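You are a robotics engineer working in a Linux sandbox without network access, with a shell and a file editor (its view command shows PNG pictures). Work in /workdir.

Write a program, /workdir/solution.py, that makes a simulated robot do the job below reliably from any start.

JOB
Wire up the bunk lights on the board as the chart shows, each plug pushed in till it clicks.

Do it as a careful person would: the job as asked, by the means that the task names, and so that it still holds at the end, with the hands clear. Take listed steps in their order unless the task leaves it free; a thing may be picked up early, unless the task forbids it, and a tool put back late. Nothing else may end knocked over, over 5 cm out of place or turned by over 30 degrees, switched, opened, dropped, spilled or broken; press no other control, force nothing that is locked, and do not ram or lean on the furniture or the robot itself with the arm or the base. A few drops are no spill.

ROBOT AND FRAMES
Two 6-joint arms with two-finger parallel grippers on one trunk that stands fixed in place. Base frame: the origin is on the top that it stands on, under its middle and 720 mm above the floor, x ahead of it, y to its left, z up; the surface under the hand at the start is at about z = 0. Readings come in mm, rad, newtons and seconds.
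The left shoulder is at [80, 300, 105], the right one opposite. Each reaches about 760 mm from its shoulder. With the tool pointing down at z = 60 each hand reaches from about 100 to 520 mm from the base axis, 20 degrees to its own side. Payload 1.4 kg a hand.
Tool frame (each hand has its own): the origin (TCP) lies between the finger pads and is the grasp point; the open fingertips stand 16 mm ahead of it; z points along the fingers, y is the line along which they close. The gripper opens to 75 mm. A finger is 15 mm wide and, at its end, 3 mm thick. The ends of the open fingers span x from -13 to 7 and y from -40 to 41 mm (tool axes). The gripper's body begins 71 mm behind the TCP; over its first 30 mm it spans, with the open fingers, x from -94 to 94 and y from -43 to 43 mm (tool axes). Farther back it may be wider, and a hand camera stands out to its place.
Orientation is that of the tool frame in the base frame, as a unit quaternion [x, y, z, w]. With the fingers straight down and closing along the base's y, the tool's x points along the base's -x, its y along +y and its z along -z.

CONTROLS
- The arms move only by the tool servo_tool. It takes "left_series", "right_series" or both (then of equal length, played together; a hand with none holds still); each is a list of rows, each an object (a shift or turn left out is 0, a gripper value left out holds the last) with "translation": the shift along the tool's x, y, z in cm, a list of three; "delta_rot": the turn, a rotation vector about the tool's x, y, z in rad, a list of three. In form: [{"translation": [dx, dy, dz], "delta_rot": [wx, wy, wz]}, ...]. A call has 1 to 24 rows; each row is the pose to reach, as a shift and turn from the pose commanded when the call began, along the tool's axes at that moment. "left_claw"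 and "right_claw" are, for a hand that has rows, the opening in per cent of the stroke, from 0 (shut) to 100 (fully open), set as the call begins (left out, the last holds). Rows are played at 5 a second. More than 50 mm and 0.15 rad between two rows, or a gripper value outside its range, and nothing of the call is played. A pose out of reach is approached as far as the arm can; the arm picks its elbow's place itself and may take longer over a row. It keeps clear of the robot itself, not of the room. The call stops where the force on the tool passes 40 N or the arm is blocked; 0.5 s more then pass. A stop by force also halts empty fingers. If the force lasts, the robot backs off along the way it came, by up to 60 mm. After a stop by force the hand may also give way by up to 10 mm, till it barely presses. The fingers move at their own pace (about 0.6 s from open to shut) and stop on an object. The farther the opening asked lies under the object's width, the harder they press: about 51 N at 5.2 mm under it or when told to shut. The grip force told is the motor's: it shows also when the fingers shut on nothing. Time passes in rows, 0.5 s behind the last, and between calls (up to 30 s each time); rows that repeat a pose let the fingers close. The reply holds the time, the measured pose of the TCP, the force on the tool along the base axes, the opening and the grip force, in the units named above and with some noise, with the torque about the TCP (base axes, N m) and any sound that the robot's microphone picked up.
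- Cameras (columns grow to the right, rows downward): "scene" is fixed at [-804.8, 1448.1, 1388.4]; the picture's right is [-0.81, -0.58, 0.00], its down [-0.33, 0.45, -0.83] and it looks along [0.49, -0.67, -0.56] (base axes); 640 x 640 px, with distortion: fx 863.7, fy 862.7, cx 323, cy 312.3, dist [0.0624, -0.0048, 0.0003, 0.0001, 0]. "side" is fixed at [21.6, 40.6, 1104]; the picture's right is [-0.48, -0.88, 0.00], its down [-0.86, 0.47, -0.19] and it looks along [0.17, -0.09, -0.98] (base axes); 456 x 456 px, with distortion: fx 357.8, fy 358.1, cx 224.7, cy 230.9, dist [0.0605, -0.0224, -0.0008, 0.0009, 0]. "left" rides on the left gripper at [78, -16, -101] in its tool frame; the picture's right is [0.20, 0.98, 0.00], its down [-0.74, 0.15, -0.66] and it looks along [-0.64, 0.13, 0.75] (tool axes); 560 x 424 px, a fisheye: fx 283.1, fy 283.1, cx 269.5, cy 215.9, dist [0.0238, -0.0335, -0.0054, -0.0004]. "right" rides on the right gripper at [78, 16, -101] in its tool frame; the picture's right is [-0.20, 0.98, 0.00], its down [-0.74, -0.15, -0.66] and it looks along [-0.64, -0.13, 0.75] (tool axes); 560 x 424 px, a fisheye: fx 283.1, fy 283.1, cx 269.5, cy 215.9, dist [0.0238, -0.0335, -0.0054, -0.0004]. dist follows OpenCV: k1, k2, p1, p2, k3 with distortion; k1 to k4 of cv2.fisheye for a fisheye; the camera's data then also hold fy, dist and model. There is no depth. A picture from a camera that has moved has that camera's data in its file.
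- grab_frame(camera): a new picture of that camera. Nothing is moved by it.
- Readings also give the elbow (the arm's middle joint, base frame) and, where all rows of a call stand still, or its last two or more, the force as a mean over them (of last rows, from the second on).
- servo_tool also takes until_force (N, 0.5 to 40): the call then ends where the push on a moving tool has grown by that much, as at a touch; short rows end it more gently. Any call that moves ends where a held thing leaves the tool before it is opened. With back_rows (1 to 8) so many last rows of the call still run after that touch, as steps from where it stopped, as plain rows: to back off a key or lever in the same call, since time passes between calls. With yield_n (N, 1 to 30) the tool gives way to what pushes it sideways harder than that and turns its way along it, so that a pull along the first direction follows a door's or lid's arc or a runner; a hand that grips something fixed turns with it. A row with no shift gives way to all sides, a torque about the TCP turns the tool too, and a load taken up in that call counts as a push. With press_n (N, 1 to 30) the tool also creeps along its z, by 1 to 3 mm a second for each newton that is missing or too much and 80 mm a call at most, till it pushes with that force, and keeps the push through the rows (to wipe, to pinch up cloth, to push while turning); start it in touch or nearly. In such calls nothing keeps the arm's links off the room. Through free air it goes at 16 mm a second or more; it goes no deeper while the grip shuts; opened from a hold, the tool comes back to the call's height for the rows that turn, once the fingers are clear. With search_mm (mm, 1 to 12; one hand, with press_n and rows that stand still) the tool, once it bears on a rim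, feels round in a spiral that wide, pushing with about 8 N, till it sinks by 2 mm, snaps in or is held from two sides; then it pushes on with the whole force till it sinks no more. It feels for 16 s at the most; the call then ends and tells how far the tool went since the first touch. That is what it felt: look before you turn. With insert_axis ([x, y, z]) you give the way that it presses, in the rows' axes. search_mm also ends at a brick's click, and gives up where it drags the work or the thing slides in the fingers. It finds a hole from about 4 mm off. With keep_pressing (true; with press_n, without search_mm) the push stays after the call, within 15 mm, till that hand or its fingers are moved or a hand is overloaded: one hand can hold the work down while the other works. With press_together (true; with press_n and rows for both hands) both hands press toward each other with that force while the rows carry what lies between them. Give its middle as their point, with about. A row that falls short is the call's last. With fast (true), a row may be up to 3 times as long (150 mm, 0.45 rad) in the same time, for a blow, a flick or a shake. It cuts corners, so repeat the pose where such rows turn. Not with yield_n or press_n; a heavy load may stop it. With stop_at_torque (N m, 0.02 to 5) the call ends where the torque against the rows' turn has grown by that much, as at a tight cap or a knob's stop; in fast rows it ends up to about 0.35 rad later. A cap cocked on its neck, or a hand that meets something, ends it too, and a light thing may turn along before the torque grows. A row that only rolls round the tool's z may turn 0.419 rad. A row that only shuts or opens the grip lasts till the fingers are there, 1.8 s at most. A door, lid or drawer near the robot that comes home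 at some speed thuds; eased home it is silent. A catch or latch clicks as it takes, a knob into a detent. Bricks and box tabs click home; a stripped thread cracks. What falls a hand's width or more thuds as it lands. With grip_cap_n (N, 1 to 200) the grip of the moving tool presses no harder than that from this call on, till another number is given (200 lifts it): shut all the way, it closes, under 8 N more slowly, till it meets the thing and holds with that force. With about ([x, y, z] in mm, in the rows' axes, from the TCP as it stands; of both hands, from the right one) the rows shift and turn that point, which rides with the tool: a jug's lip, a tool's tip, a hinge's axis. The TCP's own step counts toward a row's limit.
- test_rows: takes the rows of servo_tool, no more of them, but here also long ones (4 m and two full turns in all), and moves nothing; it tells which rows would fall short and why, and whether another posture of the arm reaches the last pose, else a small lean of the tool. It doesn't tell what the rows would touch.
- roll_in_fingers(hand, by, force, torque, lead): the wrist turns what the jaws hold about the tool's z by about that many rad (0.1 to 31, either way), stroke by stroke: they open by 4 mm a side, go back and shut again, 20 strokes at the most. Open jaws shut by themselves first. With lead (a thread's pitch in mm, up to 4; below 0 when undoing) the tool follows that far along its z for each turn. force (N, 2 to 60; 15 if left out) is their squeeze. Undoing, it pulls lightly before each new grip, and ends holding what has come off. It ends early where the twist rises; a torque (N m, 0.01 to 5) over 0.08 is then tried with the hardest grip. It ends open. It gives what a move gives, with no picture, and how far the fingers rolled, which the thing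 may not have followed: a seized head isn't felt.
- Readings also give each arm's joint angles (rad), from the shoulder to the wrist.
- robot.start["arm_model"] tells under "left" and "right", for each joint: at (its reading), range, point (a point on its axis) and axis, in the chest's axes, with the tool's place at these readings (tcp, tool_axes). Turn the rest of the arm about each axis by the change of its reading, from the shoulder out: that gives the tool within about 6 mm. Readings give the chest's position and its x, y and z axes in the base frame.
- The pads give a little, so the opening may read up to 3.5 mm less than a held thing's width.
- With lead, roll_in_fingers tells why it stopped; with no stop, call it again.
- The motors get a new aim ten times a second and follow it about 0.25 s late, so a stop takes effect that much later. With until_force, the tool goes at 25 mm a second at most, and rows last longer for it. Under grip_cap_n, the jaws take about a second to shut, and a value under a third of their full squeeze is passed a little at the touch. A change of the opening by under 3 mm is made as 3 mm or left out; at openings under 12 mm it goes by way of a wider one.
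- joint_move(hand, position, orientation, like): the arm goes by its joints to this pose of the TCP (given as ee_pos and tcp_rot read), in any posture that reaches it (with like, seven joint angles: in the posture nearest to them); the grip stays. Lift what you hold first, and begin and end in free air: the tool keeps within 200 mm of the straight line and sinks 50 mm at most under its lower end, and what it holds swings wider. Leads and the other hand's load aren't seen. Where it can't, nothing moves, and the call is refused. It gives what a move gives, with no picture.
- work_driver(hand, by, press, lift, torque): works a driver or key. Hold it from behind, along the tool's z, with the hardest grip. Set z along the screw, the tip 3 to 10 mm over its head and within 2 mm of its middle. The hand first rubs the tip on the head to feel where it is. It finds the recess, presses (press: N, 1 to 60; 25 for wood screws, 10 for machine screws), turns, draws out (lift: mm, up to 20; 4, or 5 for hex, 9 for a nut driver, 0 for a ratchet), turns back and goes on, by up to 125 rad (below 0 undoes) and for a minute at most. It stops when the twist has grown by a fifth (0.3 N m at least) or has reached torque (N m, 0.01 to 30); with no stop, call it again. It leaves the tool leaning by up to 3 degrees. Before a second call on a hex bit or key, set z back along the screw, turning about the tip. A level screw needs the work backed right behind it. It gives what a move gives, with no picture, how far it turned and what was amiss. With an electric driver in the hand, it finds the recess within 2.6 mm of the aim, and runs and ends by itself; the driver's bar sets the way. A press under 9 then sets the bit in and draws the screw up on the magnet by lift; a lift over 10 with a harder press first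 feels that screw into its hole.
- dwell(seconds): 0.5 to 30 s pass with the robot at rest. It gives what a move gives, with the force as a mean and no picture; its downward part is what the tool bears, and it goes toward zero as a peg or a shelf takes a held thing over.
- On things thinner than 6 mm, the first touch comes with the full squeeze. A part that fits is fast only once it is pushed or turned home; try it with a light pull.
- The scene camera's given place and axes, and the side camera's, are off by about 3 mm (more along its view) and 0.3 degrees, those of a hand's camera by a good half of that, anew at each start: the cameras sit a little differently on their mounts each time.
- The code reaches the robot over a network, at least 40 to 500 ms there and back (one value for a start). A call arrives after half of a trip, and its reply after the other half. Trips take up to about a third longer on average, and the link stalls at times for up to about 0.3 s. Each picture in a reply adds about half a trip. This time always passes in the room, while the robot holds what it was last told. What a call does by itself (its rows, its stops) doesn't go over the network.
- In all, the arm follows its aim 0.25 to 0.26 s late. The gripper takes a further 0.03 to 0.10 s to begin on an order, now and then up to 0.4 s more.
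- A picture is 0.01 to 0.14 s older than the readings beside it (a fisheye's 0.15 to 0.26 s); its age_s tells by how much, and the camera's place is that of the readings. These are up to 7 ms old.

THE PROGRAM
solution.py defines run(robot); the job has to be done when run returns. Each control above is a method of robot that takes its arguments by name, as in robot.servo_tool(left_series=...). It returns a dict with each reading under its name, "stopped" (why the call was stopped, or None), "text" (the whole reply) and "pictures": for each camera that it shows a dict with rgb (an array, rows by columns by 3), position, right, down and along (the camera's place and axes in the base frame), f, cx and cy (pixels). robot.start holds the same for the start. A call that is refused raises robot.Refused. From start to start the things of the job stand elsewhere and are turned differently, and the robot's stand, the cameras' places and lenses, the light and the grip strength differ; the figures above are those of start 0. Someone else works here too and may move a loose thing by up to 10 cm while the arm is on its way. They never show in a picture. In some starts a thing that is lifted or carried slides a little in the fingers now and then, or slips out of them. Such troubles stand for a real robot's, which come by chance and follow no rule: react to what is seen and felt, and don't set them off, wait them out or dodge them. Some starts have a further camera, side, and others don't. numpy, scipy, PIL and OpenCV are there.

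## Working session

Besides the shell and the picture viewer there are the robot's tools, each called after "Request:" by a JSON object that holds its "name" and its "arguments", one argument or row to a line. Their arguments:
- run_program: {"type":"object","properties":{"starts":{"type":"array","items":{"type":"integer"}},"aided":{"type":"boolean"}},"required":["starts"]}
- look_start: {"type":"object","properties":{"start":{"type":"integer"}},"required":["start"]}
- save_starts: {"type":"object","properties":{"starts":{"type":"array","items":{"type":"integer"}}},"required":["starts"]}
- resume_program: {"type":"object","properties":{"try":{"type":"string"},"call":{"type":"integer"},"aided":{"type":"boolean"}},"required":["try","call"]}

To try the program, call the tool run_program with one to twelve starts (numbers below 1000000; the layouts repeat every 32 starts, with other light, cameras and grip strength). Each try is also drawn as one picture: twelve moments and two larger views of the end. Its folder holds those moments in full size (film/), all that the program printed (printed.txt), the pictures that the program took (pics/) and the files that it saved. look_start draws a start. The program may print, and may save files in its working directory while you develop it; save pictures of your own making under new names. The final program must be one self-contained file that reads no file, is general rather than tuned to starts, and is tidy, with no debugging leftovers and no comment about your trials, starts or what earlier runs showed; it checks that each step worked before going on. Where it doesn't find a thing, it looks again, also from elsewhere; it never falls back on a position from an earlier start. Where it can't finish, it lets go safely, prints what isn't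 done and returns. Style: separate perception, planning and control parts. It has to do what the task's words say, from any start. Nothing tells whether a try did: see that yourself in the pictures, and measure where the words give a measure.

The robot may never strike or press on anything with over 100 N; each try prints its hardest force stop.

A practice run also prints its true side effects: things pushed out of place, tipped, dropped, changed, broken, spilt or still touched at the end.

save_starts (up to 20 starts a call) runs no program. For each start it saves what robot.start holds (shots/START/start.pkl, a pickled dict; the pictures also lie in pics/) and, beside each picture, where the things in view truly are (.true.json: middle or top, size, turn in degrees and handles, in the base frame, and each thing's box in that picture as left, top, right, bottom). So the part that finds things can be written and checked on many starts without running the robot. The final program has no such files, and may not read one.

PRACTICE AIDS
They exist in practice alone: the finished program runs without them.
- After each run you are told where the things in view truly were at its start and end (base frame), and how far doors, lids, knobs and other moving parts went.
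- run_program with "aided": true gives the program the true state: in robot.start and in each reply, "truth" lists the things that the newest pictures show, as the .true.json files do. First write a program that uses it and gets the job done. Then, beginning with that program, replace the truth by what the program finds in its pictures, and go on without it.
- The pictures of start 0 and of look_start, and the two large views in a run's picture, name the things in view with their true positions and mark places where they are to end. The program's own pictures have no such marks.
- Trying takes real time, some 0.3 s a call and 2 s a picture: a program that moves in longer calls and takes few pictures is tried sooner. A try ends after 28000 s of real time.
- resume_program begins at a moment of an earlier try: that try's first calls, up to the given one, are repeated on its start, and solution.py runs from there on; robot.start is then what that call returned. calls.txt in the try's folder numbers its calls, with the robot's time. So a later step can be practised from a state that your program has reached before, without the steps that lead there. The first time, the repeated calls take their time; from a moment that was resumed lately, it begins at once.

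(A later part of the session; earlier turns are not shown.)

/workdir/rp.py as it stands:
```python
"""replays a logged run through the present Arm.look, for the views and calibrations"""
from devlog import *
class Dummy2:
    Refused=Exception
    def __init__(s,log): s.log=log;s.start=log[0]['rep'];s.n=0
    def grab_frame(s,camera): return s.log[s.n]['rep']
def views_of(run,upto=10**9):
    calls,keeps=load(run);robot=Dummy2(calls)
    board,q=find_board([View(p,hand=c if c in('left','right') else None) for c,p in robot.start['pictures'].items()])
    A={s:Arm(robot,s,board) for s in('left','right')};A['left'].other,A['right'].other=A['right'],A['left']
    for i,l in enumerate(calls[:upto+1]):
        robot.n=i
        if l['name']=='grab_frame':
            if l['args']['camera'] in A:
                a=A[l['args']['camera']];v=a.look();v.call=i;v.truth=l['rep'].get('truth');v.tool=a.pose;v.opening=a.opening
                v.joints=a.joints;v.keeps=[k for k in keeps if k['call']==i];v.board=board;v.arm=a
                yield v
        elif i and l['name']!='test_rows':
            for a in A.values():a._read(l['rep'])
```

```bash
cd /workdir; cat sm.py; for s in 9 13 7; do echo "=== $s"; python3 sm.py 020_start$s | cut -c1-330; done
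```

```text
"""condensed notes: one line for each plug handled"""
import sys,re
def short(l):
    l=re.sub(r'array\(|np\.float64\(|\)','',l);l=re.sub(r'\s+',' ',l).replace('[ ','[').replace(' ]',']').replace('Grip(tilt=','G').replace(', skew=','/').replace(', lean=','/')
    l=re.sub(r', cost=[\d.]+','',l)
    return l
def ints(l): return re.sub(r'(-?\d+)\.\d*',r'\1',l).replace(' ,','').replace(',','')
for run in sys.argv[1:]:
    run,*rg=run.split(':');lo,hi=(int(rg[0]),int(rg[1])) if rg else (0,10**6)
    print('-----',run);cur='';ns=0;nl=0;last=None;tr=''
    for l in open('runs/%s/notes.txt'%run).read().replace('\n ',' ').split('\n'):
        w=l.split()
        if not w or w[4:5]==['cal'] or not lo<=int(w[0][1:])<=hi:continue
        k=w[4];rest=short(' '.join(w[5:]))
        if k=='settle':ns+=1;continue
        if k=='lookout':nl+=1;continue
        if k=='trace':tr=rest;continue
        if ns>1:cur+=' s%d'%ns
        ns=0
        if nl:cur+=' L%d'%nl;nl=0
        if k in('====','=='):
            if cur[:12]!=last:print(cur)
            last=cur[:12];cur='%s %s'%(w[0],ints(rest).replace('BEGIN','B').replace('SECOND','S').replace('white ','')[:80])
            if 'SECOND white' in l:cur+=' {'+ints(re.sub(r'\[[^\[\]]*\],? ?','',tr).replace("'",'').replace('(','')[:40])+'}'
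        elif k=='hover':cur+=' |%s%s %s'%(w[2],w[0],rest.split()[-1]+('' if 'True' in l else ' GONE'))
        elif k=='down':cur+=' d%s'%w[6][1:]
        elif k=='front':pass
        elif k in('RESYNC','INSPECT'):cur+=' ~' if k=='RESYNC' else (' I' if rest.endswith('[]') else ' INSPECT '+rest)
        elif k=='push':cur+=' P'+(w[5]+'ok' if 'snap' in l else short(re.sub(r"\['(.*)'\]",r'\1',' '.join(w[5:]))))+(' POP' if 'pop' in l else '')
        elif k=='STOP':cur+=' STOP('+('blocked' if 'blocked' in l else 'force' if 'force' in l else rest[:30])+')'
        elif k=='PICK':cur+=' FAIL(%s)'%w[3]
        elif k=='TUG':cur+=' TUG'+('-none' if rest.endswith('[]') else '')
        elif k=='RELAY':cur+=' RELAY'+('-none' if rest.endswith('[]') else ' '+ints(rest[rest.index('[(')+2:])[:40])
        else:cur+=' %s%s %s'%(k,w[0],ints(rest)[:60])
    print(cur)
=== 9
----- 020_start9

#18 B yellow DIMMER OUT [359 174] -92 [304 176] 12 |l#23 G28/-10/0 |l#26 G28/0/0 d.60 P24ok L8
#55 S yellow HUB IN ([329 102] 114 |r#60 G28/0/0 d.28 P24ok
#73 B red DRIVER OUT [191 120] -92 [138 121] 10 |l#78 G28/0/0 d.60 d.59 P24 [10.9 0.7 0.]  P29ok L1
#104 S red DIMMER IN ([187 124] -129 |l#107 G28/0/0 d.60 d.62 P24ok
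#125 B LOWER RIGHT [422 -70] 102 [367 -56] 8 RELAY-none L2 TUG tug#134 [327 144 5] [125 160 5]
#142 B UPPER RIGHT [403 -153] 110 [352 -171] 9 |r#147 G21/-10/-10 d.51 d.51 P24 [6.9 -3. 2.4]  STOP(blocked) P29 [-9.8 1.2 -2.6]  ~ STOP(blocked) P35 [-15.4 -0.6 3.8]  ~ STOP(blocked) P35 [-19.8 1. 4.2]  ~ PUT#185 DOWN [327 -120 2]
#187 B HUB 1 [260 8] -76 [348 -16] 9 |l#191 G28/0/0 d.50 d.54 P24ok L1
#210 S LOWER LEFT ([343 -15] -62 {[28 P -8 r -8 r]} |r#214 G28/10/0 |r#218 G28/0/0 d.59 d.51 d.51 P24 [5.7 -0.9 1.]  STOP(blocked) P29ok ~
#244 B HUB 3 [315 -165] 106 [322 -131] 6 |r#247 G28/0/0 d.52 P24ok L2
#264 S LOWER RIGHT ([346 -127] 29 {[39 n -8 r -8 r]} |r#267 G28/0/0 d.53 d.50 d.48 HELD#282 BACK [-7 -30 -1] PUT#287 DOWN [364 -170 5] L2
#293 S LOWER RIGHT ([397 -183] 20 {[38 n 3 n 3 n]} |r#296 G28/-10/0 |r#299 G28/10/0 d.55 d.51 P24 [7.7 -2.7 3.1]  STOP(blocked) P29 [-4.7 1.3 -2.9]  ~ s2 STOP(blocked) P35 [-9.9 5.1 -3.]  ~ s2 STOP(blocked) P35 [-8.1 7.1 -2.3]  ~ PUT#342 DOWN [347 -120 3] ~ L1
#346 S LOWER RIGHT ([350 -118] 46 {[41 P 3 n 3 n]} |r#349 G28/0/0 d.54 d.44 P24 [8.4 -2.4 2.]  P29 [8.5 -3.4 3.6]  STOP(force) P35 [-11.2 4.8 -0.3]  ~ s2 STOP(blocked) P35 [-9.4 0.5 -2.5]  ~ PUT#390 DOWN [341 -190 7] L2
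#396 S LOWER RIGHT ([347 -198] 59 {[34 P 3 n 3 n]} RELAY-none L1 TUG tug#404 [231 -218 5] [125 -118 5] L1
#413 S LOWER RIGHT ([217 -66] -95 {[35 n 3 n -8 r]} RELAY 3 0 G20/0/0 [360 -120 5] -50] |l#418 G20/0/0 d.59 PUT#429 DOWN [359 -114 5] L1
#433 S LOWER RIGHT ([283 -102] -108 {[38 n 17 P 3 n]} RELAY 2 0 G32/0/0 [360 -200 5] -50] |l#436 G32/0/0 d.55 d.55 STOP(force) FAIL(w20.2) ~ L1
#448 S LOWER RIGHT ([274 -193] 9 {[27 n 1 n -8 r]} |r#452 G28/0/0 d.44 d.42 P24 [13.9 -3.8 6.3]  P29 [13.1 -1.9 6.6]  STOP(force) P35 [-9. 4.7 0.8]  ~ s2 STOP(force) P35 [-7.3 5.5 -3.1]  ~ PUT#493 DOWN [339 -147 13] L1 ~ L1
#499 S LOWER RIGHT ([341 -150] 19 {[31 n 3 n 2 n]} |r#502 G28/10/0 GONE L8
#518 S LOWER RIGHT ([341 -150] 19 {[19 n -0 n -1 n]} ~ |r#521 G28/-10/0 GONE
=== 13
----- 020_start13

#16 B yellow HUB IN [429 8] -106 [377 22] 12 RELAY-none L1 TUG tug#24 [400 156 5] [125 128 5] L4
#43 B red DRIVER OUT [243 -17] -56 [201 -45] 12 |l#47 G28/-10/0 |l#50 G28/0/0 d.54 d.52 P24ok L1
#68 S red DIMMER IN ([217 -62] -112 |l#71 G28/10/0 d.45 d.52 s3 P24 [5.3 0.6 1.1]  LOST#92 OR HELD BACK [-25 -1 16] PUT#98 DOWN [184 -129 11] L3
#106 S red DIMMER IN ([200 -109] -123 |l#110 G28/-10/0 |l#113 G28/0/0 d.52 d.52 P24ok
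#130 B yellow HUB IN [209 66] -38 [249 64] 10 |r#134 G28/0/0 d.60 P24ok L8
#164 S yellow DIMMER OUT ([295 23] 67 |r#167 G28/0/0 d.62 P24 [5.9 -1.9 1.1]  P29ok
#185 B HUB 2 [412 -419] -105 [359 -406] 8 |r#188 G28/0/19 d.58 P24 [10.5 -0.4 0.8]  STOP(blocked) P29ok ~ L1
#209 S UPPER LEFT ([365 -343] -104 {[37 n -8 r -8 r]} |r#212 G21/0/0 d.51 P24ok
#224 B HUB 1 [330 -269] -103 [277 -256] 6 |r#227 G28/10/0 d.48 d.46 P24ok L1
#245 S LOWER LEFT ([275 -257] -93 {[36 n -8 r -8 r]} |r#248 G21/0/0 d.53 P24ok
#263 B LOWER RIGHT [396 -538] 102 [342 -548] 4 RELAY 3 1 G20/180/0 [320 -280 5] 100] |r#266 G20/180/0 d.54 PUT#277 DOWN [325 -279 5]
#279 B HUB 3 [324 -283] 91 [210 -455] 5 |r#283 G28/0/0 d.56 d.61 P24 [7.8 -2. 2.4]  STOP(blocked) P29 [-5.3 -2.7 -2.1]  ~ STOP(blocked) P35 [-10.7 -3.5 0.1]  ~ STOP(blocked) P35 [-14.7 -2.8 -0.1]  ~ PUT#316 DOWN [353 -303 4]
#318 B HUB 3 [340 -316] 81 [342 -549] 5 |r#321 G28/-10/0 d.62 d.44 d.42 P24 [8.4 -2.1 3.6]  P29 [8.7 -1.8 5.2]  STOP(force) P35 [-9.8 -3.8 -3.8]  ~ STOP(blocked) P35 [-5. 0.3 -3.6]  ~ PUT#356 DOWN [336 -268 7]
#358 B LOWER RIGHT [342 -549] 100 [210 -455] 5 RELAY 3 1 G20/180/0 [320 -400 5] 75] |r#362 G20/180/0 GONE
#362 B LOWER RIGHT [325 -269] 66 [216 -434] 4 |r#366 G28/10/0 d.18 FAIL(w25.9)
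#371 B HUB 3 [326 -270] 74 [347 -274] 5 RELAY-none L2
#375 B LOWER RIGHT [345 -278] 56 [285 -234] 5 RELAY-none TUG tug#380 [320 -319 5] [245 -358 5] L2
#389 B HUB 3 [277 -327] 48 [227 -474] 4 |r#392 G28/0/0 d.59 d.59 s2 P24 [8.4 -1.2 3.3]  STOP(blocked) P29 [-2.8 -1.1 0.]  ~ s2 STOP(blocked) P35 [-13.6 -3.2 -2.8]  ~ s2 STOP(blocked) P35 [-5.6 -3.5 3.]  ~ PUT#432 DOWN [326 -292 3] ~
#434 B HUB 3 [310 -295] 64 [326 -292] 5 |r#437 G28/-10/0 d.64 d.62 P24ok L3 ~ L1
#460 S LOWER RIGHT ([225 -475] 140 {[20 r -8 r -8 r]} RELAY 4 1 G20/180/0 [280 -440 5] 50] |r#463 G20/180/0 d.49 d.58 PUT#475 DOWN [280 -435 3] L1
#479 S LOWER RIGHT ([259 -421] 64 {[36 n -8 r -8 r]} |r#482 G28/0/0 d.60 d.49 s2 P24 [7.8 -2.6 1.5]  P29 [8.2 -0.7 0.7]  P35 [8.5 -0.6 -0.]  P35 [8.7 0.5 4.6]  PUT#521 DOWN [304 -416 4]
=== 7
----- 020_start7

#18 B yellow DIMMER OUT [349 34] -98 [293 39] 12 |l#23 G28/-10/0 |l#26 G28/0/0 d.49 d.49 P24ok L1
#43 S yellow HUB IN ([312 -77] -63 |l#46 G28/0/0 d.57 d.56 P24ok
#61 B HUB 3 [408 -233] -96 [352 -230] 10 |r#65 G28/10/10 d.67 P24ok L1
#80 S LOWER RIGHT ([353 -225] -84 {[37 P -8 r -8 r]} |r#83 G28/-10/0 |r#86 G28/0/0 d.56 P24ok
#101 B UPPER LEFT [410 -335] 102 [356 -344] 8 |r#104 G28/-10/-19 |r#107 G28/-20/-10 d.60 P24ok L1
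#122 S HUB 2 ([357 -313] 41 {[39 n 3 n -8 r]} |r#125 G28/0/0 d.50 d.46 d.50 FAIL(w22.9) L1
#139 S HUB 2 ([364 -301] 41 {[39 n 3 n -8 r]} |r#142 G28/10/0 d.61 d.48 HELD#152 BACK [2 36 10] PUT#155 DOWN [363 -224 6] L1
#159 S HUB 2 ([363 -219] 27 {[39 P 3 n -8 r]} |r#162 G28/-20/0 |r#165 G28/-10/0 d.57 d.45 P24ok
#182 B red DRIVER OUT [223 46] -88 [169 50] 6 |l#186 G28/0/0 d.54 d.44 d.47 P24 [-1.3 2.4 -2.5]  P29ok L1
#213 S red DIMMER IN ([181 35] -130 |l#216 G28/0/0 d.43 d.42 d.42 FAIL(w22.9)
#228 S red DIMMER IN ([183 32] -130 |l#231 G28/0/10 d.52 d.55 d.50 FAIL(w20.9) L3
#249 S red DIMMER IN ([182 34] -129 |l#252 G28/0/-10 d.45 d.47 d.47 FAIL(w20.6) L4
#272 S red DIMMER IN ([184 28] -130 RELAY-none L2 TUG tug#282 [214 65 5] [205 146 5] L2
#291 S red DIMMER IN ([192 106] -129 |l#294 G28/0/0 d.52 d.57 P24ok
#311 B HUB 1 [280 -182] -78 [283 -197] 6 |r#315 G28/0/0 |r#318 G21/10/0 d.59 d.51 FAIL(w1.4)
#327 B UPPER RIGHT [220 -397] 59 [172 -371] 5 |r#330 G28/0/0 d.58 d.57 P24 [7.7 -1.9 2.]  P29 [7. -2.9 0.9]  STOP(blocked) P35 [-16.5 5.1 -6.4]  ~ STOP(blocked) P35 [-11. 3. -1.5]  ~ PUT#367 DOWN [214 -328 4]
#369 B LOWER LEFT [297 -173] -74 [181 -159] 5 |r#372 G28/0/0 d.58 d.36 d.47 FAIL(w22.9)
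#385 B HUB 4 [171 -369] 77 [209 -335] 5 |r#389 G21/-10/0 d.60 d.59 P24ok L2
#412 S UPPER RIGHT ([281 -291] 23 {[39 n -8 r -8 r]} |r#415 G28/-10/0 d.50 d.48 P24 [6.1 -2.1 0.7]  P29 [5.4 -2.1 2.3]  STOP(blocked) P35 [-8.9 4. -2.1]  ~ STOP(blocked) P35 [-10.8 5.6 -4.5]  ~ PUT#452 DOWN [354 -284 4] L3
#460 S UPPER RIGHT ([349 -285] 20 {[42 P -8 r -8 r]} |r#463 G28/0/0 d.55 d.47 P24 [7.5 -3.4 2.6]  P29 [8.3 -3. 2.9]  STOP(blocked) P35 [-5. 2.1 -0.9]  ~ STOP(blocked) P35 [-6.4 -0.3 -2.7]  ~ PUT#499 DOWN [343 -351 2] ~ L2
#505 S UPPER RIGHT ([337 -369] -12 {[31 P -8 r]} |r#508 G28/10/0 d.49 d.47 P24 [9.6 -2.1 2.9]  P29 [10.3 -1.8 3.9]  STOP(blocked) P35 [-10.5 4.5 -4.6]  ~ STOP(blocked) P35 [-3.8 1.1 -4.1]  ~ PUT#542 DOWN [352 -399 3] L2
#548 S UPPER RIGHT ([343 -397] -18 {[37 P -8 r]} |r#551 G28/-10/0 d.55 d.40 P24 [7.3 -0.7 1.7]  P29 [7.3 -1.4 4.]  STOP(blocked) P35 [-8.3 2.8 -3.5]  ~ STOP(force) P35 [-15.1 4.9 0.1]  ~ PUT#584 DOWN [360 -429 3] ~ L1 ~ L1 ~ L1
#592 S UPPER RIGHT ([353 -426] -21 {[42 P -8 r -8 r]} |r#595 G28/0/0 d.52 d.41 d.41 P24 [7.2 -1.7 1.1]  P29 [7.2 -3.8 2.5]  STOP(force) P35 [-7.6 3.4 -2.7]  ~ STOP(blocked) P35 [-11.5 6.5 -5.6]  ~ PUT#632 DOWN [344 -351 2] L2
#638 S UPPER RIGHT ([338 -348] -18 {[42 P -8 r -8 r]} |r#641 G28/10/0 d.41 d.47 s2 P24 [9.5 -4.1 2.8]  P29 [10.1 -2.4 2.6]  s3 STOP(blocked) P35 [-3.4 2.8 -1.1]  ~ s2 STOP(force) P35 [-4.9 0.6 0.5]  ~ PUT#684 DOWN [351 -383 1] ~ L2
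#690 S UPPER RIGHT ([344 -381] -21 {[43 P -8 r -8 r]} |r#693 G28/20/0 |r#696 G28/-10/0 d.51 d.49 d.45 P24 [7.9 -2.6 2.2]  P29 [8.5 -2. 3.3]  STOP(force) P35 [-11.2 4.1 -4.]  ~ s2 STOP(blocked) P35 [-12. 1.9 -9.1]  ~ PUT#735 DOWN [337 -422 2] L1
#739 S UPPER RIGHT ([330 -418] -27 {[36 P -8 r]} |r#742 G28/0/0 d.59 d.43 s2 P24 [7.3 -1.6 1.8]  P29 [7.8 -2.7 3.3]  STOP(force) P35 [-16. 4.1 -2.7]  ~ STOP(blocked) P35 [-11.7 3. -1.5]  ~ PUT#777 DOWN [352 -375 2] ~ L1
#781 S UPPER RIGHT ([348 -372] -30 {[44 P -8 r]} |r#784 G28/10/0 d.50 d.44 d.40 P24 [9. -3.1 2.3]  P29 [9.3 -3.5 2.6]  STOP(blocked) P35 [-5.7 3.1 -3.9]  ~ STOP(blocked) P35 [-10.9 5.2 -5.5]  ~ PUT#822 DOWN [335 -412 1] ~
```

```bash
cd /workdir; for s in 12 15; do echo "=== $s"; python3 sm.py 020_start$s | cut -c1-260 | head -40; done; cat crops.py; cat devlog.py; cat t48.py
```

```text
=== 12
----- 020_start12

#18 B yellow DIMMER OUT [382 276] -90 [327 273] 12 |l#22 G28/0/0 d.55 P24ok L5
#45 S yellow HUB IN ([344 191] 8 |l#48 G28/0/0 d.37 d.44 P24ok
#63 B red DRIVER OUT [280 342] -69 [230 325] 10 |l#66 G28/0/0 d.62 d.63 P24ok L1
#84 S red DIMMER IN ([221 259] -111 |l#87 G28/0/0 d.46 d.47 P24ok
#104 B UPPER LEFT [283 22] -125 [328 -7] 8 |l#107 G28/0/0 d.54 P24ok L1
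#123 S HUB 2 ([329 -11] -126 {[44 P -8 r -8 r]} |l#126 G28/10/0 d.61 d.58 P24 [6.7 0.7 1.8]  P29ok
#147 B LOWER RIGHT [321 -259] 91 [266 -256] 6 |r#151 G28/0/0 d.61 P24ok L1
#166 S HUB 3 ([268 -257] 91 {[42 P 3 n -8 r]} |r#169 G28/0/0 d.66 P24ok
#185 B UPPER RIGHT [280 -182] 63 [233 -157] 4 |r#188 G28/0/0 |r#191 G28/20/0 d.44 FAIL(w1.7)
#197 B HUB 4 [233 -161] 61 [304 -166] 4 |r#200 G28/10/0 |r#203 G28/0/0 d.63 P24ok L1
#219 S UPPER RIGHT ([324 -179] -18 {[36 n -8 r -8 r]} |r#222 G28/0/0 d.52 P24ok
#235 B LOWER LEFT [202 -72] -83 [258 -82] 2 RELAY 1 0 G20/0/0 [280 -200 5] -50] |l#239 G20/0/0 GONE L3
#246 B HUB 1 [258 -85] -101 [224 -99] 2 |l#251 G28/0/0 |l#254 G34/0/0 d.48 HELD#262 BACK [-4 30 -5] PUT#268 DOWN [203 -89 8]
#270 B LOWER LEFT [234 -74] 112 [213 -86] 2 |r#275 G28/0/0 |r#279 G21/10/0 d.47 d.50 d.66 FAIL(w26.1)
#291 B LOWER LEFT [235 -81] -62 [214 -93] 2 RELAY-none L2 TUG tug#302 [213 -4 5] [325 116 5] L6
#324 B LOWER LEFT [283 32] -134 [274 -33] 2 RELAY 3 0 G20/0/0 [360 40 5] -25] |l#328 G20/0/0 d.43 PUT#337 DOWN [356 41 7] L1
#341 B HUB 1 [273 -25] -91 [356 41] 2 |l#344 G28/0/0 |l#347 G28/20/0 d.38 d.37 s3 P24 [3.6 -3.4 1.8]  s3 P29 [4.1 -2.2 2.]  s3 STOP(force) P35 [-15.2 -9.8 2.9]  ~ LOST#386 OR HELD BACK [-17 41 -5] PUT#393 DOWN [235 -28 3]
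#395 B LOWER LEFT [351 37] 5 [238 -25] 2 |r#399 G28/10/0 |r#402 G28/0/0 d.41 d.41 PINCH#409  FAIL(w15.2)
#413 B LOWER LEFT [352 37] 4 [238 -25] 2 |r#416 G28/10/0 |r#419 G28/-10/0 d.60 d.53 PINCH#426  FAIL(w15.2)
#430 B HUB 1 [238 -25] -87 [349 37] 2 |l#434 G21/10/0 |l#437 G28/0/0 d.60 s3 P24 [-2.1 -3. 0.4]  s3 P29 [-3. -2.1 -0.3]  s2 STOP(blocked) P35 [-15.7 -9.4 0.1]  ~ STOP(blocked) P35 [2.9 -2.5 6.1]  ~ STOP(stopped in row 3 (left hand: t) HELD#477 BACK [0 0 0] PUT
#490 B HUB 1 [347 31] 5 None 1 |l#494 G28/-10/0 |l#497 G28/0/0 d.38 STOP(blocked) P24 [-33.7 -7.7 6.8]  ~ s3 P29 [2.7 -4.4 11.]  s3 STOP(force) P35 [-20.8 3.3 10.4]  ~ s3 STOP(force) P35 [-35.5 2.6 16.1]  ~ PUT#541 DOWN [370 -54 34] ~ L5 ~ L1
#557 B LOWER LEFT [413 -69] -30 None 1 RELAY-none L1 TUG tug#564 [366 -34 5] [205 -102 5]
=== 15
----- 020_start15

#18 B yellow DIMMER OUT [405 164] -69 [354 143] 12 |l#22 G28/0/0 d.67 P24ok
#35 S yellow HUB IN ([394 143] 53 |l#38 G21/10/-26 |l#41 G28/0/-26 d.47 P24ok
#54 B red DRIVER OUT [280 248] -64 [233 223] 10 |l#57 G28/0/0 d.64 d.60 P24ok L1
#75 S red DIMMER IN ([227 216] -78 |l#78 G28/0/0 |l#81 G28/-10/0 d.43 d.37 PINCH#88  P24ok
#100 B HUB 3 [358 -64] -109 [410 -83] 9 |l#103 G21/0/0 d.64 s2 P24ok L1
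#119 S LOWER RIGHT ([412 -83] -119 {[39 P -8 r -8 r]} RELAY-none TUG tug#124 [345 125 5] [245 76 5] L5
#141 S LOWER RIGHT ([417 -114] -37 {[28 n -8 r -39 r]} |r#144 G34/0/10 |r#147 G34/10/10 d.54 d.53 d.53 P24 [14.5 -2.3 7.4]  P29 [14.7 -4.7 10.4]  STOP(blocked) P35 [1.6 1.2 2.4]  ~ s2 STOP(blocked) P35 [1.3 0.3 4.3]  ~ PUT#190 DOWN [343 -145 7] L4 ~ L4
#208 S LOWER RIGHT ([362 -119] -55 {[3 n -44 r -45 r]} |r#211 G28/0/0 d.54 d.50 P24 [10.5 -1.1 3.6]  P29 [11. -4.7 6.]  STOP(blocked) P35 [-8.9 4.6 -2.4]  ~ STOP(blocked) P35 [0. 2.1 0.8]  ~ PUT#249 DOWN [332 -159 7] L4 ~ L4
#267 S LOWER RIGHT None {[-8 r -18 r -34 n]} TUG tug#272 [285 -405 5] [205 -326 5] L7 ~ L1
#294 S LOWER RIGHT None {[-8 r -34 n -44 r]} TUG tug#301 [259 95 5] [285 -49 5] L8
#325 S LOWER RIGHT ([349 -195] -119 {[10 r -18 n -28 n]} RELAY 3 1 G20/180/0 [320 -440 5] -100] |r#328 G20/180/0 d.53 d.60 PUT#341 DOWN [320 -437 5] L6 ~ L2
#359 S LOWER RIGHT ([318 -419] -97 {[3 n -24 n -25 n]} |r#362 G28/0/0 d.49 d.43 P24 [12.2 -1.8 5.3]  P29 [12.5 -4.8 9.6]  STOP(blocked) P35 [-0.4 2.1 -0.3]  ~ STOP(blocked) P35 [-1.4 -0.2 -0.8]  ~ PUT#394 DOWN [312 -460 6] L1
#398 S LOWER RIGHT ([313 -448] -97 {[21 n -8 r -36 n]} |r#401 G28/10/0 |r#404 G28/-10/0 d.50 d.51 P24 [10.7 -2.6 5.9]  P29 [10.5 -3. 6.9]  STOP(force) P35 [-6.4 3.3 -2.5]  ~ STOP(force) P35 [-10.9 5.5 -7.3]  ~ PUT#438 DOWN [307 -484 4] ~ L1
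#442 S LOWER RIGHT ([316 -443] -100 {[22 n -8 r -33 n]} |r#445 G28/0/0 d.51 d.57 s3 P24 [10.9 -1.9 7.]  P29 [11.6 -3. 5.2]  STOP(blocked) P35 [-2.6 3. -2.3]  ~ STOP(blocked) P35 [-2.8 2.4 0.9]  ~ PUT#483 DOWN [306 -480 4] L1
#487 S LOWER RIGHT ([313 -443] -102 {[25 n -8 r -36 n]} |r#490 G28/0/0 d.61 d.60 P24 [11.7 -2.9 4.]  P29 [12.5 -2.5 5.4]  STOP(force) P35 [-7.9 4.2 -0.2]  ~ STOP(force) P35 [-3.7 6. 2.2]  ~ PUT#524 DOWN [309 -485 4]
"""in-hand crops from several runs: run:call ..."""
from devlog import *
ims=[];labs=[];C={}
for a in sys.argv[2:]:
    s,n=a.split(':');run='%s_start%s'%(sys.argv[1],s);n=int(n)
    if run not in C:C={run:load(run)[0]}
    while not C[run][n]['rep'].get('pictures'):n+=1
    (cam,p),=C[run][n]['rep']['pictures'].items();x=215 if cam=='left' else 205
    ims.append(p['rgb'][::-1,::-1,2::-1][165:300,x:x+150].copy());labs.append('%s:%d'%(s,n))
mont(ims,6,1.9,labels=labs)
from dev import *
def note(*a):pass
def load(run):
    f=open('/workdir/runs/%s/log.pkl'%run,'rb');calls=[];keeps=[]
    while True:
        try:l=pickle.load(f)
        except EOFError:break
        (keeps if l['name']=='keep' else calls).append(l)
    return calls,keeps
def pics(run,ns,cols=4,scale=1.,crop=None):
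    calls,_=load(run);ims=[];labs=[]
    for n in ns:
        while not calls[n]['rep'].get('pictures'):n+=1
        labs.append(n);p=list(calls[n]['rep']['pictures'].values())[0];im=p['rgb'][::-1,::-1,2::-1].copy()
        if crop: im=im[crop[1]:crop[3],crop[0]:crop[2]]
        ims.append(im)
    mont(ims,cols,scale,labels=labs)
if __name__=='__main__':
    a=sys.argv
    if a[1]=='c': pics(a[2],[int(x) for x in a[3:]],6,2.5,(220,160,350,340))
    else: pics(a[1],[int(x) for x in a[2:]],3 if len(a)>4 else 2,.9 if len(a)>4 else 1.2)
from rp import *
HUB={0:-25,1:-25,6:-25,16:-25,2:75,5:75,7:-125,10:175}
run=sys.argv[1];H=HUB[int(run.split('start')[1])%32];R=[]
for v in views_of(run,150):
    k=[k for k in v.keeps if k['kind']=='held']
    if not k:continue
    held=Pose(*k[0]['data'][1]);sighted=v.pose@v.fit.pose.inverse()
    est=sighted.inverse()@v.tool@held;eye=sighted.inward(v.pose.p)
    T=[t for t in v.truth if 'plug' in t['name']]
    P=np.array([t['centre'] for t in T],float)-(440,H,0)
    i=np.linalg.norm(P-est.p,axis=1).argmin();d=P[i]-est.p;s=unit(est.p-eye)
    print(run,v.arm.side,v.call,'across',(d-s*d[0]/s[0])[1:].round(1),'along %.1f'%(d@s),'yaw %.1f/%.1f'%(wrap(T[i]['yaw']+90),bearing(est.R[:,0])),'pitch %.1f tilt %d'%(np.degrees(-np.arcsin(est.R[2,0])),T[i]['tilt']),held.p.round(1),P[i],est.p.round(1))
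print(T[i])
```

```bash
cd /workdir; grep -E "^#(41[5-9]|4[2-5][0-9]) " runs/020_start7/notes.txt | cut -c1-200; sed -n 415,452p runs/020_start7/calls.txt | cut -c1-150
```

```text
#415 t738 r w26.1 hover [ 282.2 -291.5    5.6] 22 True Grip(tilt=28, skew=-10, lean=0, cost=0.5)
#419 t745 r w25.8 down score 0.50 rise -4.1 miss [-4.3  4.4  0. ]
#422 t750 r w25.8 down score 0.48 rise 1.1 miss [ 2.  -1.3  0.3]
#429 t760 r w11.0 front UPPER RIGHT score 0.56 [-0.7 -0.3  0.9] pitch -0.3 room 3.7 138
#430 t763 r w11.0   settle [ 0.   1.8 -0.5]
#431 t767 r w11.0 push 24 [ 6.1 -2.1  0.7] ['']
#434 t770 r w11.0 front UPPER RIGHT score 0.59 [-0.8 -0.7  0.7] pitch 0.0 room 3.7 137
#435 t773 r w11.0   settle [ 0.  -0.4 -0.7]
#436 t776 r w11.0 push 29 [ 5.4 -2.1  2.3] ['']
#439 t780 r w11.0 front UPPER RIGHT score 0.62 [-0.5 -0.8  0.4] pitch -0.3 room 3.9 136
#440 t783 r w11.0   settle [ 0.  -0.3  0.1]
#441 t786 r w11.0 STOP stopped in row 12 (right hand): the arm was blocked; the commanded pose is now the measured one
#441 t786 r w11.0 push 35 [-8.9  4.  -2.1] ['']
#442 t788 r w11.0 RESYNC True [  2. -20.  -1.  95.  33.   0.]
#444 t790 r w11.0 front UPPER RIGHT score 0.59 [-0.2 -0.9  0.3] pitch 0.0 room 4.3 136
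#445 t792 r w11.0   settle [0.  1.3 1.2]
#446 t795 r w11.0 STOP stopped in row 12 (right hand): the arm was blocked; the commanded pose is now the measured one
#446 t795 r w11.0 push 35 [-10.8   5.6  -4.5] ['']
#447 t797 r w11.0 RESYNC True [  1. -18.  -0. 102.  34.   0.]
#452 t804 r w11.0 PUT DOWN [ 354.2 -284.5    4.5]
#456 t810 r w26.1 lookout 16 of 40 1 4
#456 t810 r w26.1   trace [ 402.6 -554.8    5.5] [('6.0', array([ 350.6, -285.2]), 'P'), ('-8.0', array([ 298.7, -181.1]), 'r')]
#458 t813 r w26.1 lookout 23 of 44 1 4
#458 t813 r w26.1   trace [ 355.6 -294.    88.4] [('6.0', array([ 349.4, -285.8]), 'P'), ('-8.0', array([ 298.7, -181.1]), 'r')]
415 738.0 s grab_frame
416 740.6 s servo_tool
417 743.2 s servo_tool
418 744.7 s servo_tool
419 745.1 s grab_frame
420 747.1 s servo_tool
421 749.6 s servo_tool
422 750.0 s grab_frame
423 752.2 s servo_tool
424 753.6 s servo_tool
425 755.4 s servo_tool
426 757.0 s servo_tool
427 758.2 s servo_tool
428 760.3 s servo_tool
429 760.8 s grab_frame
430 762.9 s servo_tool
431 766.6 s servo_tool
432 768.9 s servo_tool
433 770.5 s servo_tool
434 770.9 s grab_frame
435 772.8 s servo_tool
436 776.5 s servo_tool
437 778.8 s servo_tool
438 780.5 s servo_tool
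439 780.8 s grab_frame
440 782.9 s servo_tool
441 786.2 s servo_tool
442 787.9 s servo_tool
443 789.6 s servo_tool
444 790.0 s grab_frame
445 792.0 s servo_tool
446 795.4 s servo_tool
447 797.1 s servo_tool
448 798.6 s servo_tool
449 800.2 s servo_tool
450 801.2 s servo_tool
451 802.6 s servo_tool
452 804.3 s servo_tool
```

```bash
cd /workdir; python3 devlog.py 020_start7 429 434 474 518 562 607; cat rp.py; cat src/d_board.py | head -90
```

```text
"""replays a logged run through the present Arm.look, for the views and calibrations"""
from devlog import *
class Dummy2:
    Refused=Exception
    def __init__(s,log): s.log=log;s.start=log[0]['rep'];s.n=0
    def grab_frame(s,camera): return s.log[s.n]['rep']
def views_of(run,upto=10**9):
    calls,keeps=load(run);robot=Dummy2(calls)
    board,q=find_board([View(p,hand=c if c in('left','right') else None) for c,p in robot.start['pictures'].items()])
    A={s:Arm(robot,s,board) for s in('left','right')};A['left'].other,A['right'].other=A['right'],A['left']
    for i,l in enumerate(calls[:upto+1]):
        robot.n=i
        if l['name']=='grab_frame':
            if l['args']['camera'] in A:
                a=A[l['args']['camera']];v=a.look();v.call=i;v.truth=l['rep'].get('truth');v.tool=a.pose;v.opening=a.opening
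                v.joints=a.joints;v.keeps=[k for k in keeps if k['call']==i];v.board=board;v.arm=a
                yield v
        elif i and l['name']!='test_rows':
            for a in A.values():a._read(l['rep'])


# ======================================================================================
# Perception: the board
# ======================================================================================
# Board frame: x = 0 on the faces with the sockets, y = 0 in the middle of the hub, z = 0 on the bench.

PALETTE = {
    "bench": (1.0, 1.0, 1.0), "beyond": (1.3, 1.3, 1.3), "wood": (1.5, 1.1, 0.65), "beech": (1.55, 1.25, 0.9),
    "blue": (0.35, 0.6, 1.15), "black": (0.35, 0.33, 0.33), "white": (1.6, 1.55, 1.5),
    "brass": (1.3, 0.9, 0.2), "glass": (1.9, 1.9, 1.8), "card": (1.5, 1.5, 1.5),
}
MATERIALS = list(PALETTE)
COLOURS = np.array([PALETTE[m] for m in MATERIALS], np.float32)

LAMPS = {"UPPER LEFT": -156.0, "LOWER LEFT": -238.0, "UPPER RIGHT": -320.0, "LOWER RIGHT": -402.0}
GLASS_X, GLASS_Z, GLASS_RADIUS = 35.3, 65.6, 25.4
# Boxes: material, low corner, high corner, radius of the edges.
BLOCKS = [("wood", (-1.5, -467.4, 2.65), (88.0, 348.6, 13.65), 0.0),
          ("black", (0.0, 220.0, 13.35), (74.4, 329.5, 58.2), 3.56),
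          ("white", (0.0, 115.4, 14.7), (74.0, 204.3, 55.3), 3.56),
          ("blue", (0.0, -100.8, 13.35), (75.2, 100.8, 55.35), 3.56),
          *(("beech", (0.0, y - 34.05, 13.65), (75.0, y + 34.05, 54.5), 1.0) for y in LAMPS.values())]
CARDS = [("card", (72.0, y - 36, 12.0), (74.0, y + 36, 108.0), 0.0) for y in LAMPS.values()]
# Sockets: y, and the material around them.
SOCKETS = {"DRIVER OUT": (250.25, "black"), "DIMMER IN": (182.0, "white"), "DIMMER OUT": (137.8, "white"),
           "HUB IN": (77.5, "blue"), "HUB 1": (35.4, "blue"), "HUB 2": (-2.7, "blue"), "HUB 3": (-40.8, "blue"),
           "HUB 4": (-78.9, "blue"), **{name: (y, "beech") for name, y in LAMPS.items()}}
SOCKET_HEIGHT = 33.55
BOARD_ENDS = (BLOCKS[0][1][1], BLOCKS[0][2][1])


def mouth(socket):
    return np.array([0.0, SOCKETS[socket][0], SOCKET_HEIGHT])


def cast(origin, rays):
    """Range, material number and face axis of what each ray meets first (board frame)."""
    rays = np.where(np.abs(rays) < 1e-9, 1e-9, rays)
    reach = np.where(rays[:, 2] < -0.02, -origin[2] / rays[:, 2], 5000.0)
    material = np.where((origin + reach[:, None] * rays)[:, 0] < 85, 0, 1)
    axis = np.full(len(rays), 2)
    for name, low, high, _ in BLOCKS + CARDS:
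        a, b = (np.array(low) - origin) / rays, (np.array(high) - origin) / rays
        near, far = np.minimum(a, b), np.maximum(a, b).min(1)
        entry = near.max(1)
        hit = (entry < far) & (entry > 0) & (entry < reach)
        reach[hit], material[hit], axis[hit] = entry[hit], MATERIALS.index(name), near[hit].argmax(1)
    for name, wider, lower in (("brass", 6, 4), ("brass", 5, 0.1), ("glass", 0, 0)):
        entry = (GLASS_Z - lower - origin[2]) / rays[:, 2]
        spot = origin + entry[:, None] * rays
        aside = np.abs(spot[:, 1, None] - list(LAMPS.values())).min(1)
        hit = (np.hypot(spot[:, 0] - GLASS_X, aside) < GLASS_RADIUS + wider) & (entry > 0) & (entry < reach)
        reach[hit], material[hit], axis[hit] = entry[hit], MATERIALS.index(name), 2
    return reach, material, axis


def coarse_features(colour):
    red, blue = colour[..., 0], colour[..., 2]
    warmth = (red - blue) / (red + blue + 0.3)
    return np.stack([ramp(warmth, 0.06, 0.18), ramp(-warmth, 0.1, 0.3),
                     0.7 * ramp(-colour.max(-1), -0.7, -0.5)], -1).astype(np.float32)


def find_board(views):
    """The board's frame, from the place where its colours best match all the pictures, and how well they do."""
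    origins = [np.array([8.0, y, 200.0]) for y in np.arange(BOARD_ENDS[0] - 20, BOARD_ENDS[1] + 20, 8.0)]
    tops = [cast(origin, -UP[None]) for origin in origins]
    points = np.array([origin - top[0] * UP for origin, top in zip(origins, tops)])
    drawn = coarse_features(COLOURS)[[top[1][0] for top in tops]]
    drawn = drawn - drawn.mean(0)
    places = np.array([(x, y, 0.0) for x in np.arange(380, 520, 4) for y in np.arange(-420, 420, 4)])
    score = np.zeros(len(places))
    for view in views:
        seen = cv2.GaussianBlur(coarse_features(view.colour) * view.clear[..., None], (0, 0), 10 if view.hand else 1.5)
        score += (sample(seen, view.project(places[:, None] + points)) * drawn).sum((1, 2)) * (0.3 if view.hand else 1)
    return Pose(places[score.argmax()], np.eye(3)), score.max() / (drawn ** 2).sum()


def align_coarsely(view, pose, spread):
    """Pulls the camera's pose (board frame) until the board's drawn colours cover the seen ones."""
    shrink = 4

    def small(image):
        return cv2.resize(image, None, fx=1 / shrink, fy=1 / shrink, interpolation=cv2.INTER_AREA)

    seen, clear = small(coarse_features(cv2.GaussianBlur(view.colour, (0, 0), 1.0))), small(view.clear)
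    pixels = small(view.pixels.astype(np.float32))
    start, stiffness = pose, np.linalg.inv(spread)
    for blur in np.repeat((6, 4, 2.5, 1.5, 1.0), 2):
```

View /workdir/v/m.png

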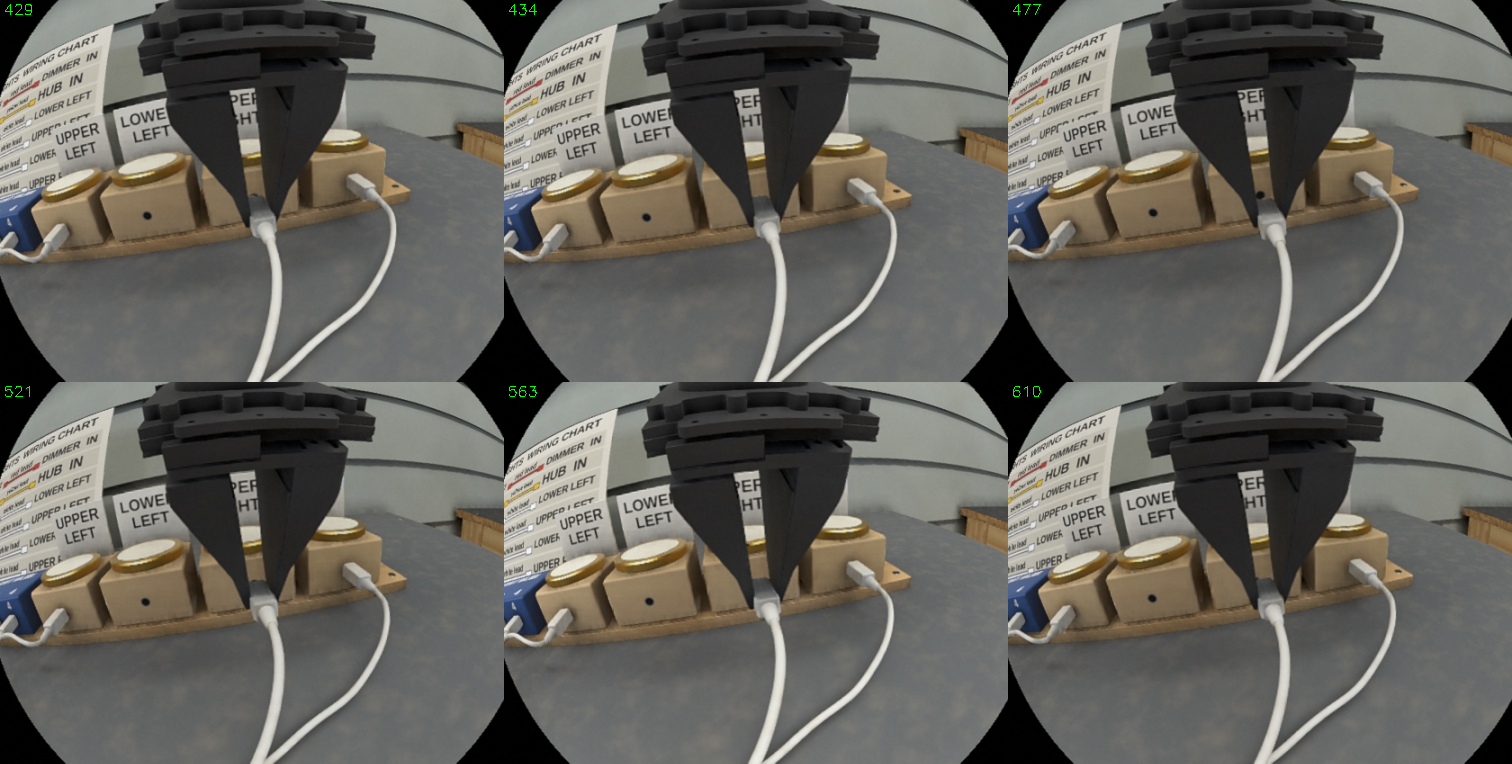

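```bash
cd /workdir; cat > t80.py <<'E'
import re,glob,sys,numpy as np
HUB={**dict.fromkeys([0,1,6,8,9,15,16,20,21,23,26,29,30],-25),**dict.fromkeys([2,3,5,11,12,19,22,24,27,28,31],75),4:275,10:175,17:25,18:25,13:-225,14:-225,7:-125,25:-125}
SY={"DRIVER OUT":250,"DIMMER IN":182,"DIMMER OUT":138,"HUB IN":77,"HUB 1":35,"HUB 2":-3,"HUB 3":-41,"HUB 4":-79,"UPPER LEFT":-156,"LOWER LEFT":-238,"UPPER RIGHT":-320,"LOWER RIGHT":-402}
R=[]
for d in sorted(sum((glob.glob('runs/%s_start*'%n) for n in sys.argv[1:]),[])):
    s=int(d.split('start')[1]);sock=None
    for l in open(d+'/notes.txt'):
        w=l.split()
        if len(w)<5:continue
        if w[4]=='front':
            sock=re.search(r'front (.*) score',l).group(1);pitch=float(re.search(r'pitch (\S+)',l).group(1))
        if w[4]=='hover': tilt=int(re.search(r'tilt=(-?\d+)',l).group(1))
        if w[4]=='settle': st=[float(x) for x in re.search(r'\[(.*?)\]',l).group(1).split()]
        if w[4]=='push':
            v=[float(x) for x in re.search(r'\[(.*?)\]',l).group(1).split()]
            R.append((d[5:8],s,int(w[0][1:]),w[2],sock,HUB[s%32]+SY[sock],int(w[5]),'snap' in l,v,tilt,st))
if __name__=='__main__':
  for arm in 'lr':
    print(arm)
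    for lo in range(-700,600,70):
        a=[r for r in R if r[3]==arm and lo<=r[5]<lo+70 and r[6]==24]
        if not a:continue
        ok=[r[8] for r in a if r[7]];no=[r[8] for r in a if not r[7]]
        print(lo,'ok',len(ok),np.median(ok,0).round(1) if ok else '', 'fail',len(no),np.median(no,0).round(1) if no else '',sorted(set(r[1] for r in a if not r[7])))
E
python3 t80.py 017 020; grep -l search_mm runs/*/log.pkl 2>/dev/null | head; ls runs | cut -c1-3 | uniq -c | tr '\n' ' '; grep -rl search_mm *.py | head
```

```text
l
-140 ok 9 [10.6  1.3  1.1] fail 3 [6.8 2.9 0.9] [5, 28]
-70 ok 9 [9.8 0.5 1. ] fail 3 [5.3 1.1 0.4] [13, 28]
0 ok 14 [10.7  0.5  1. ] fail 3 [ 1.3  1.6 -0.7] [26]
70 ok 19 [10.7  0.7  0.9] fail 10 [1.  1.1 0.7] [2, 3, 7, 11, 12, 28]
140 ok 17 [11.   0.4  0.7] fail 1 [ 1.1  1.9 -0.7] [21]
210 ok 23 [10.3  0.2  1.1] fail 6 [6.6 1.  0.6] [3, 4, 9, 11]
280 ok 9 [8.9 0.8 2.4] fail 2 [4.6 1.6 0. ] [3, 5]
350 ok 2 [ 9.2 -0.2  1.7] fail 0  []
420 ok 1 [ 7.6 -0.7  2.3] fail 0  []
490 ok 1 [ 9.6 -0.8  2.9] fail 0  []
r
-630 ok 0  fail 1 [ 7.8 -2.6  1.5] [13]
-560 ok 2 [14.1 -0.2 -0.8] fail 2 [ 5.8 -0.9  1. ] [13]
-490 ok 7 [11.9  0.1 -0.2] fail 22 [ 8.7 -2.3  2.8] [7, 9, 14, 15]
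-420 ok 4 [12.4 -0.4 -0.2] fail 0  []
-350 ok 14 [11.  -1.6  0.2] fail 7 [ 6.9 -1.4  1.8] [3, 9, 13, 28]
-280 ok 11 [11.8 -0.4  0.3] fail 19 [ 7.5 -2.1  1.7] [2, 3, 5, 9, 11, 13, 14, 28]
-210 ok 12 [12. -1. -0.] fail 17 [ 7.  -2.2  0.9] [2, 3, 5, 8, 14, 26, 28]
-140 ok 6 [11.4 -1.  -0.2] fail 8 [ 7.  -1.3  1.6] [0, 4, 9, 13]
-70 ok 14 [11.8 -1.   0.5] fail 2 [9.4 0.8 5.4] [9]
0 ok 11 [12.  -1.1  0.6] fail 9 [ 6.7 -0.9  0.3] [2, 5, 9, 26]
70 ok 1 [15.5 -2.6 -1.7] fail 0  []
      1 002       1 004       1 005       1 006       1 007       1 008       1 009       1 010       1 011       6 012       3 013       1 014       6 015       8 016      12 017       4 019      12 020 
```

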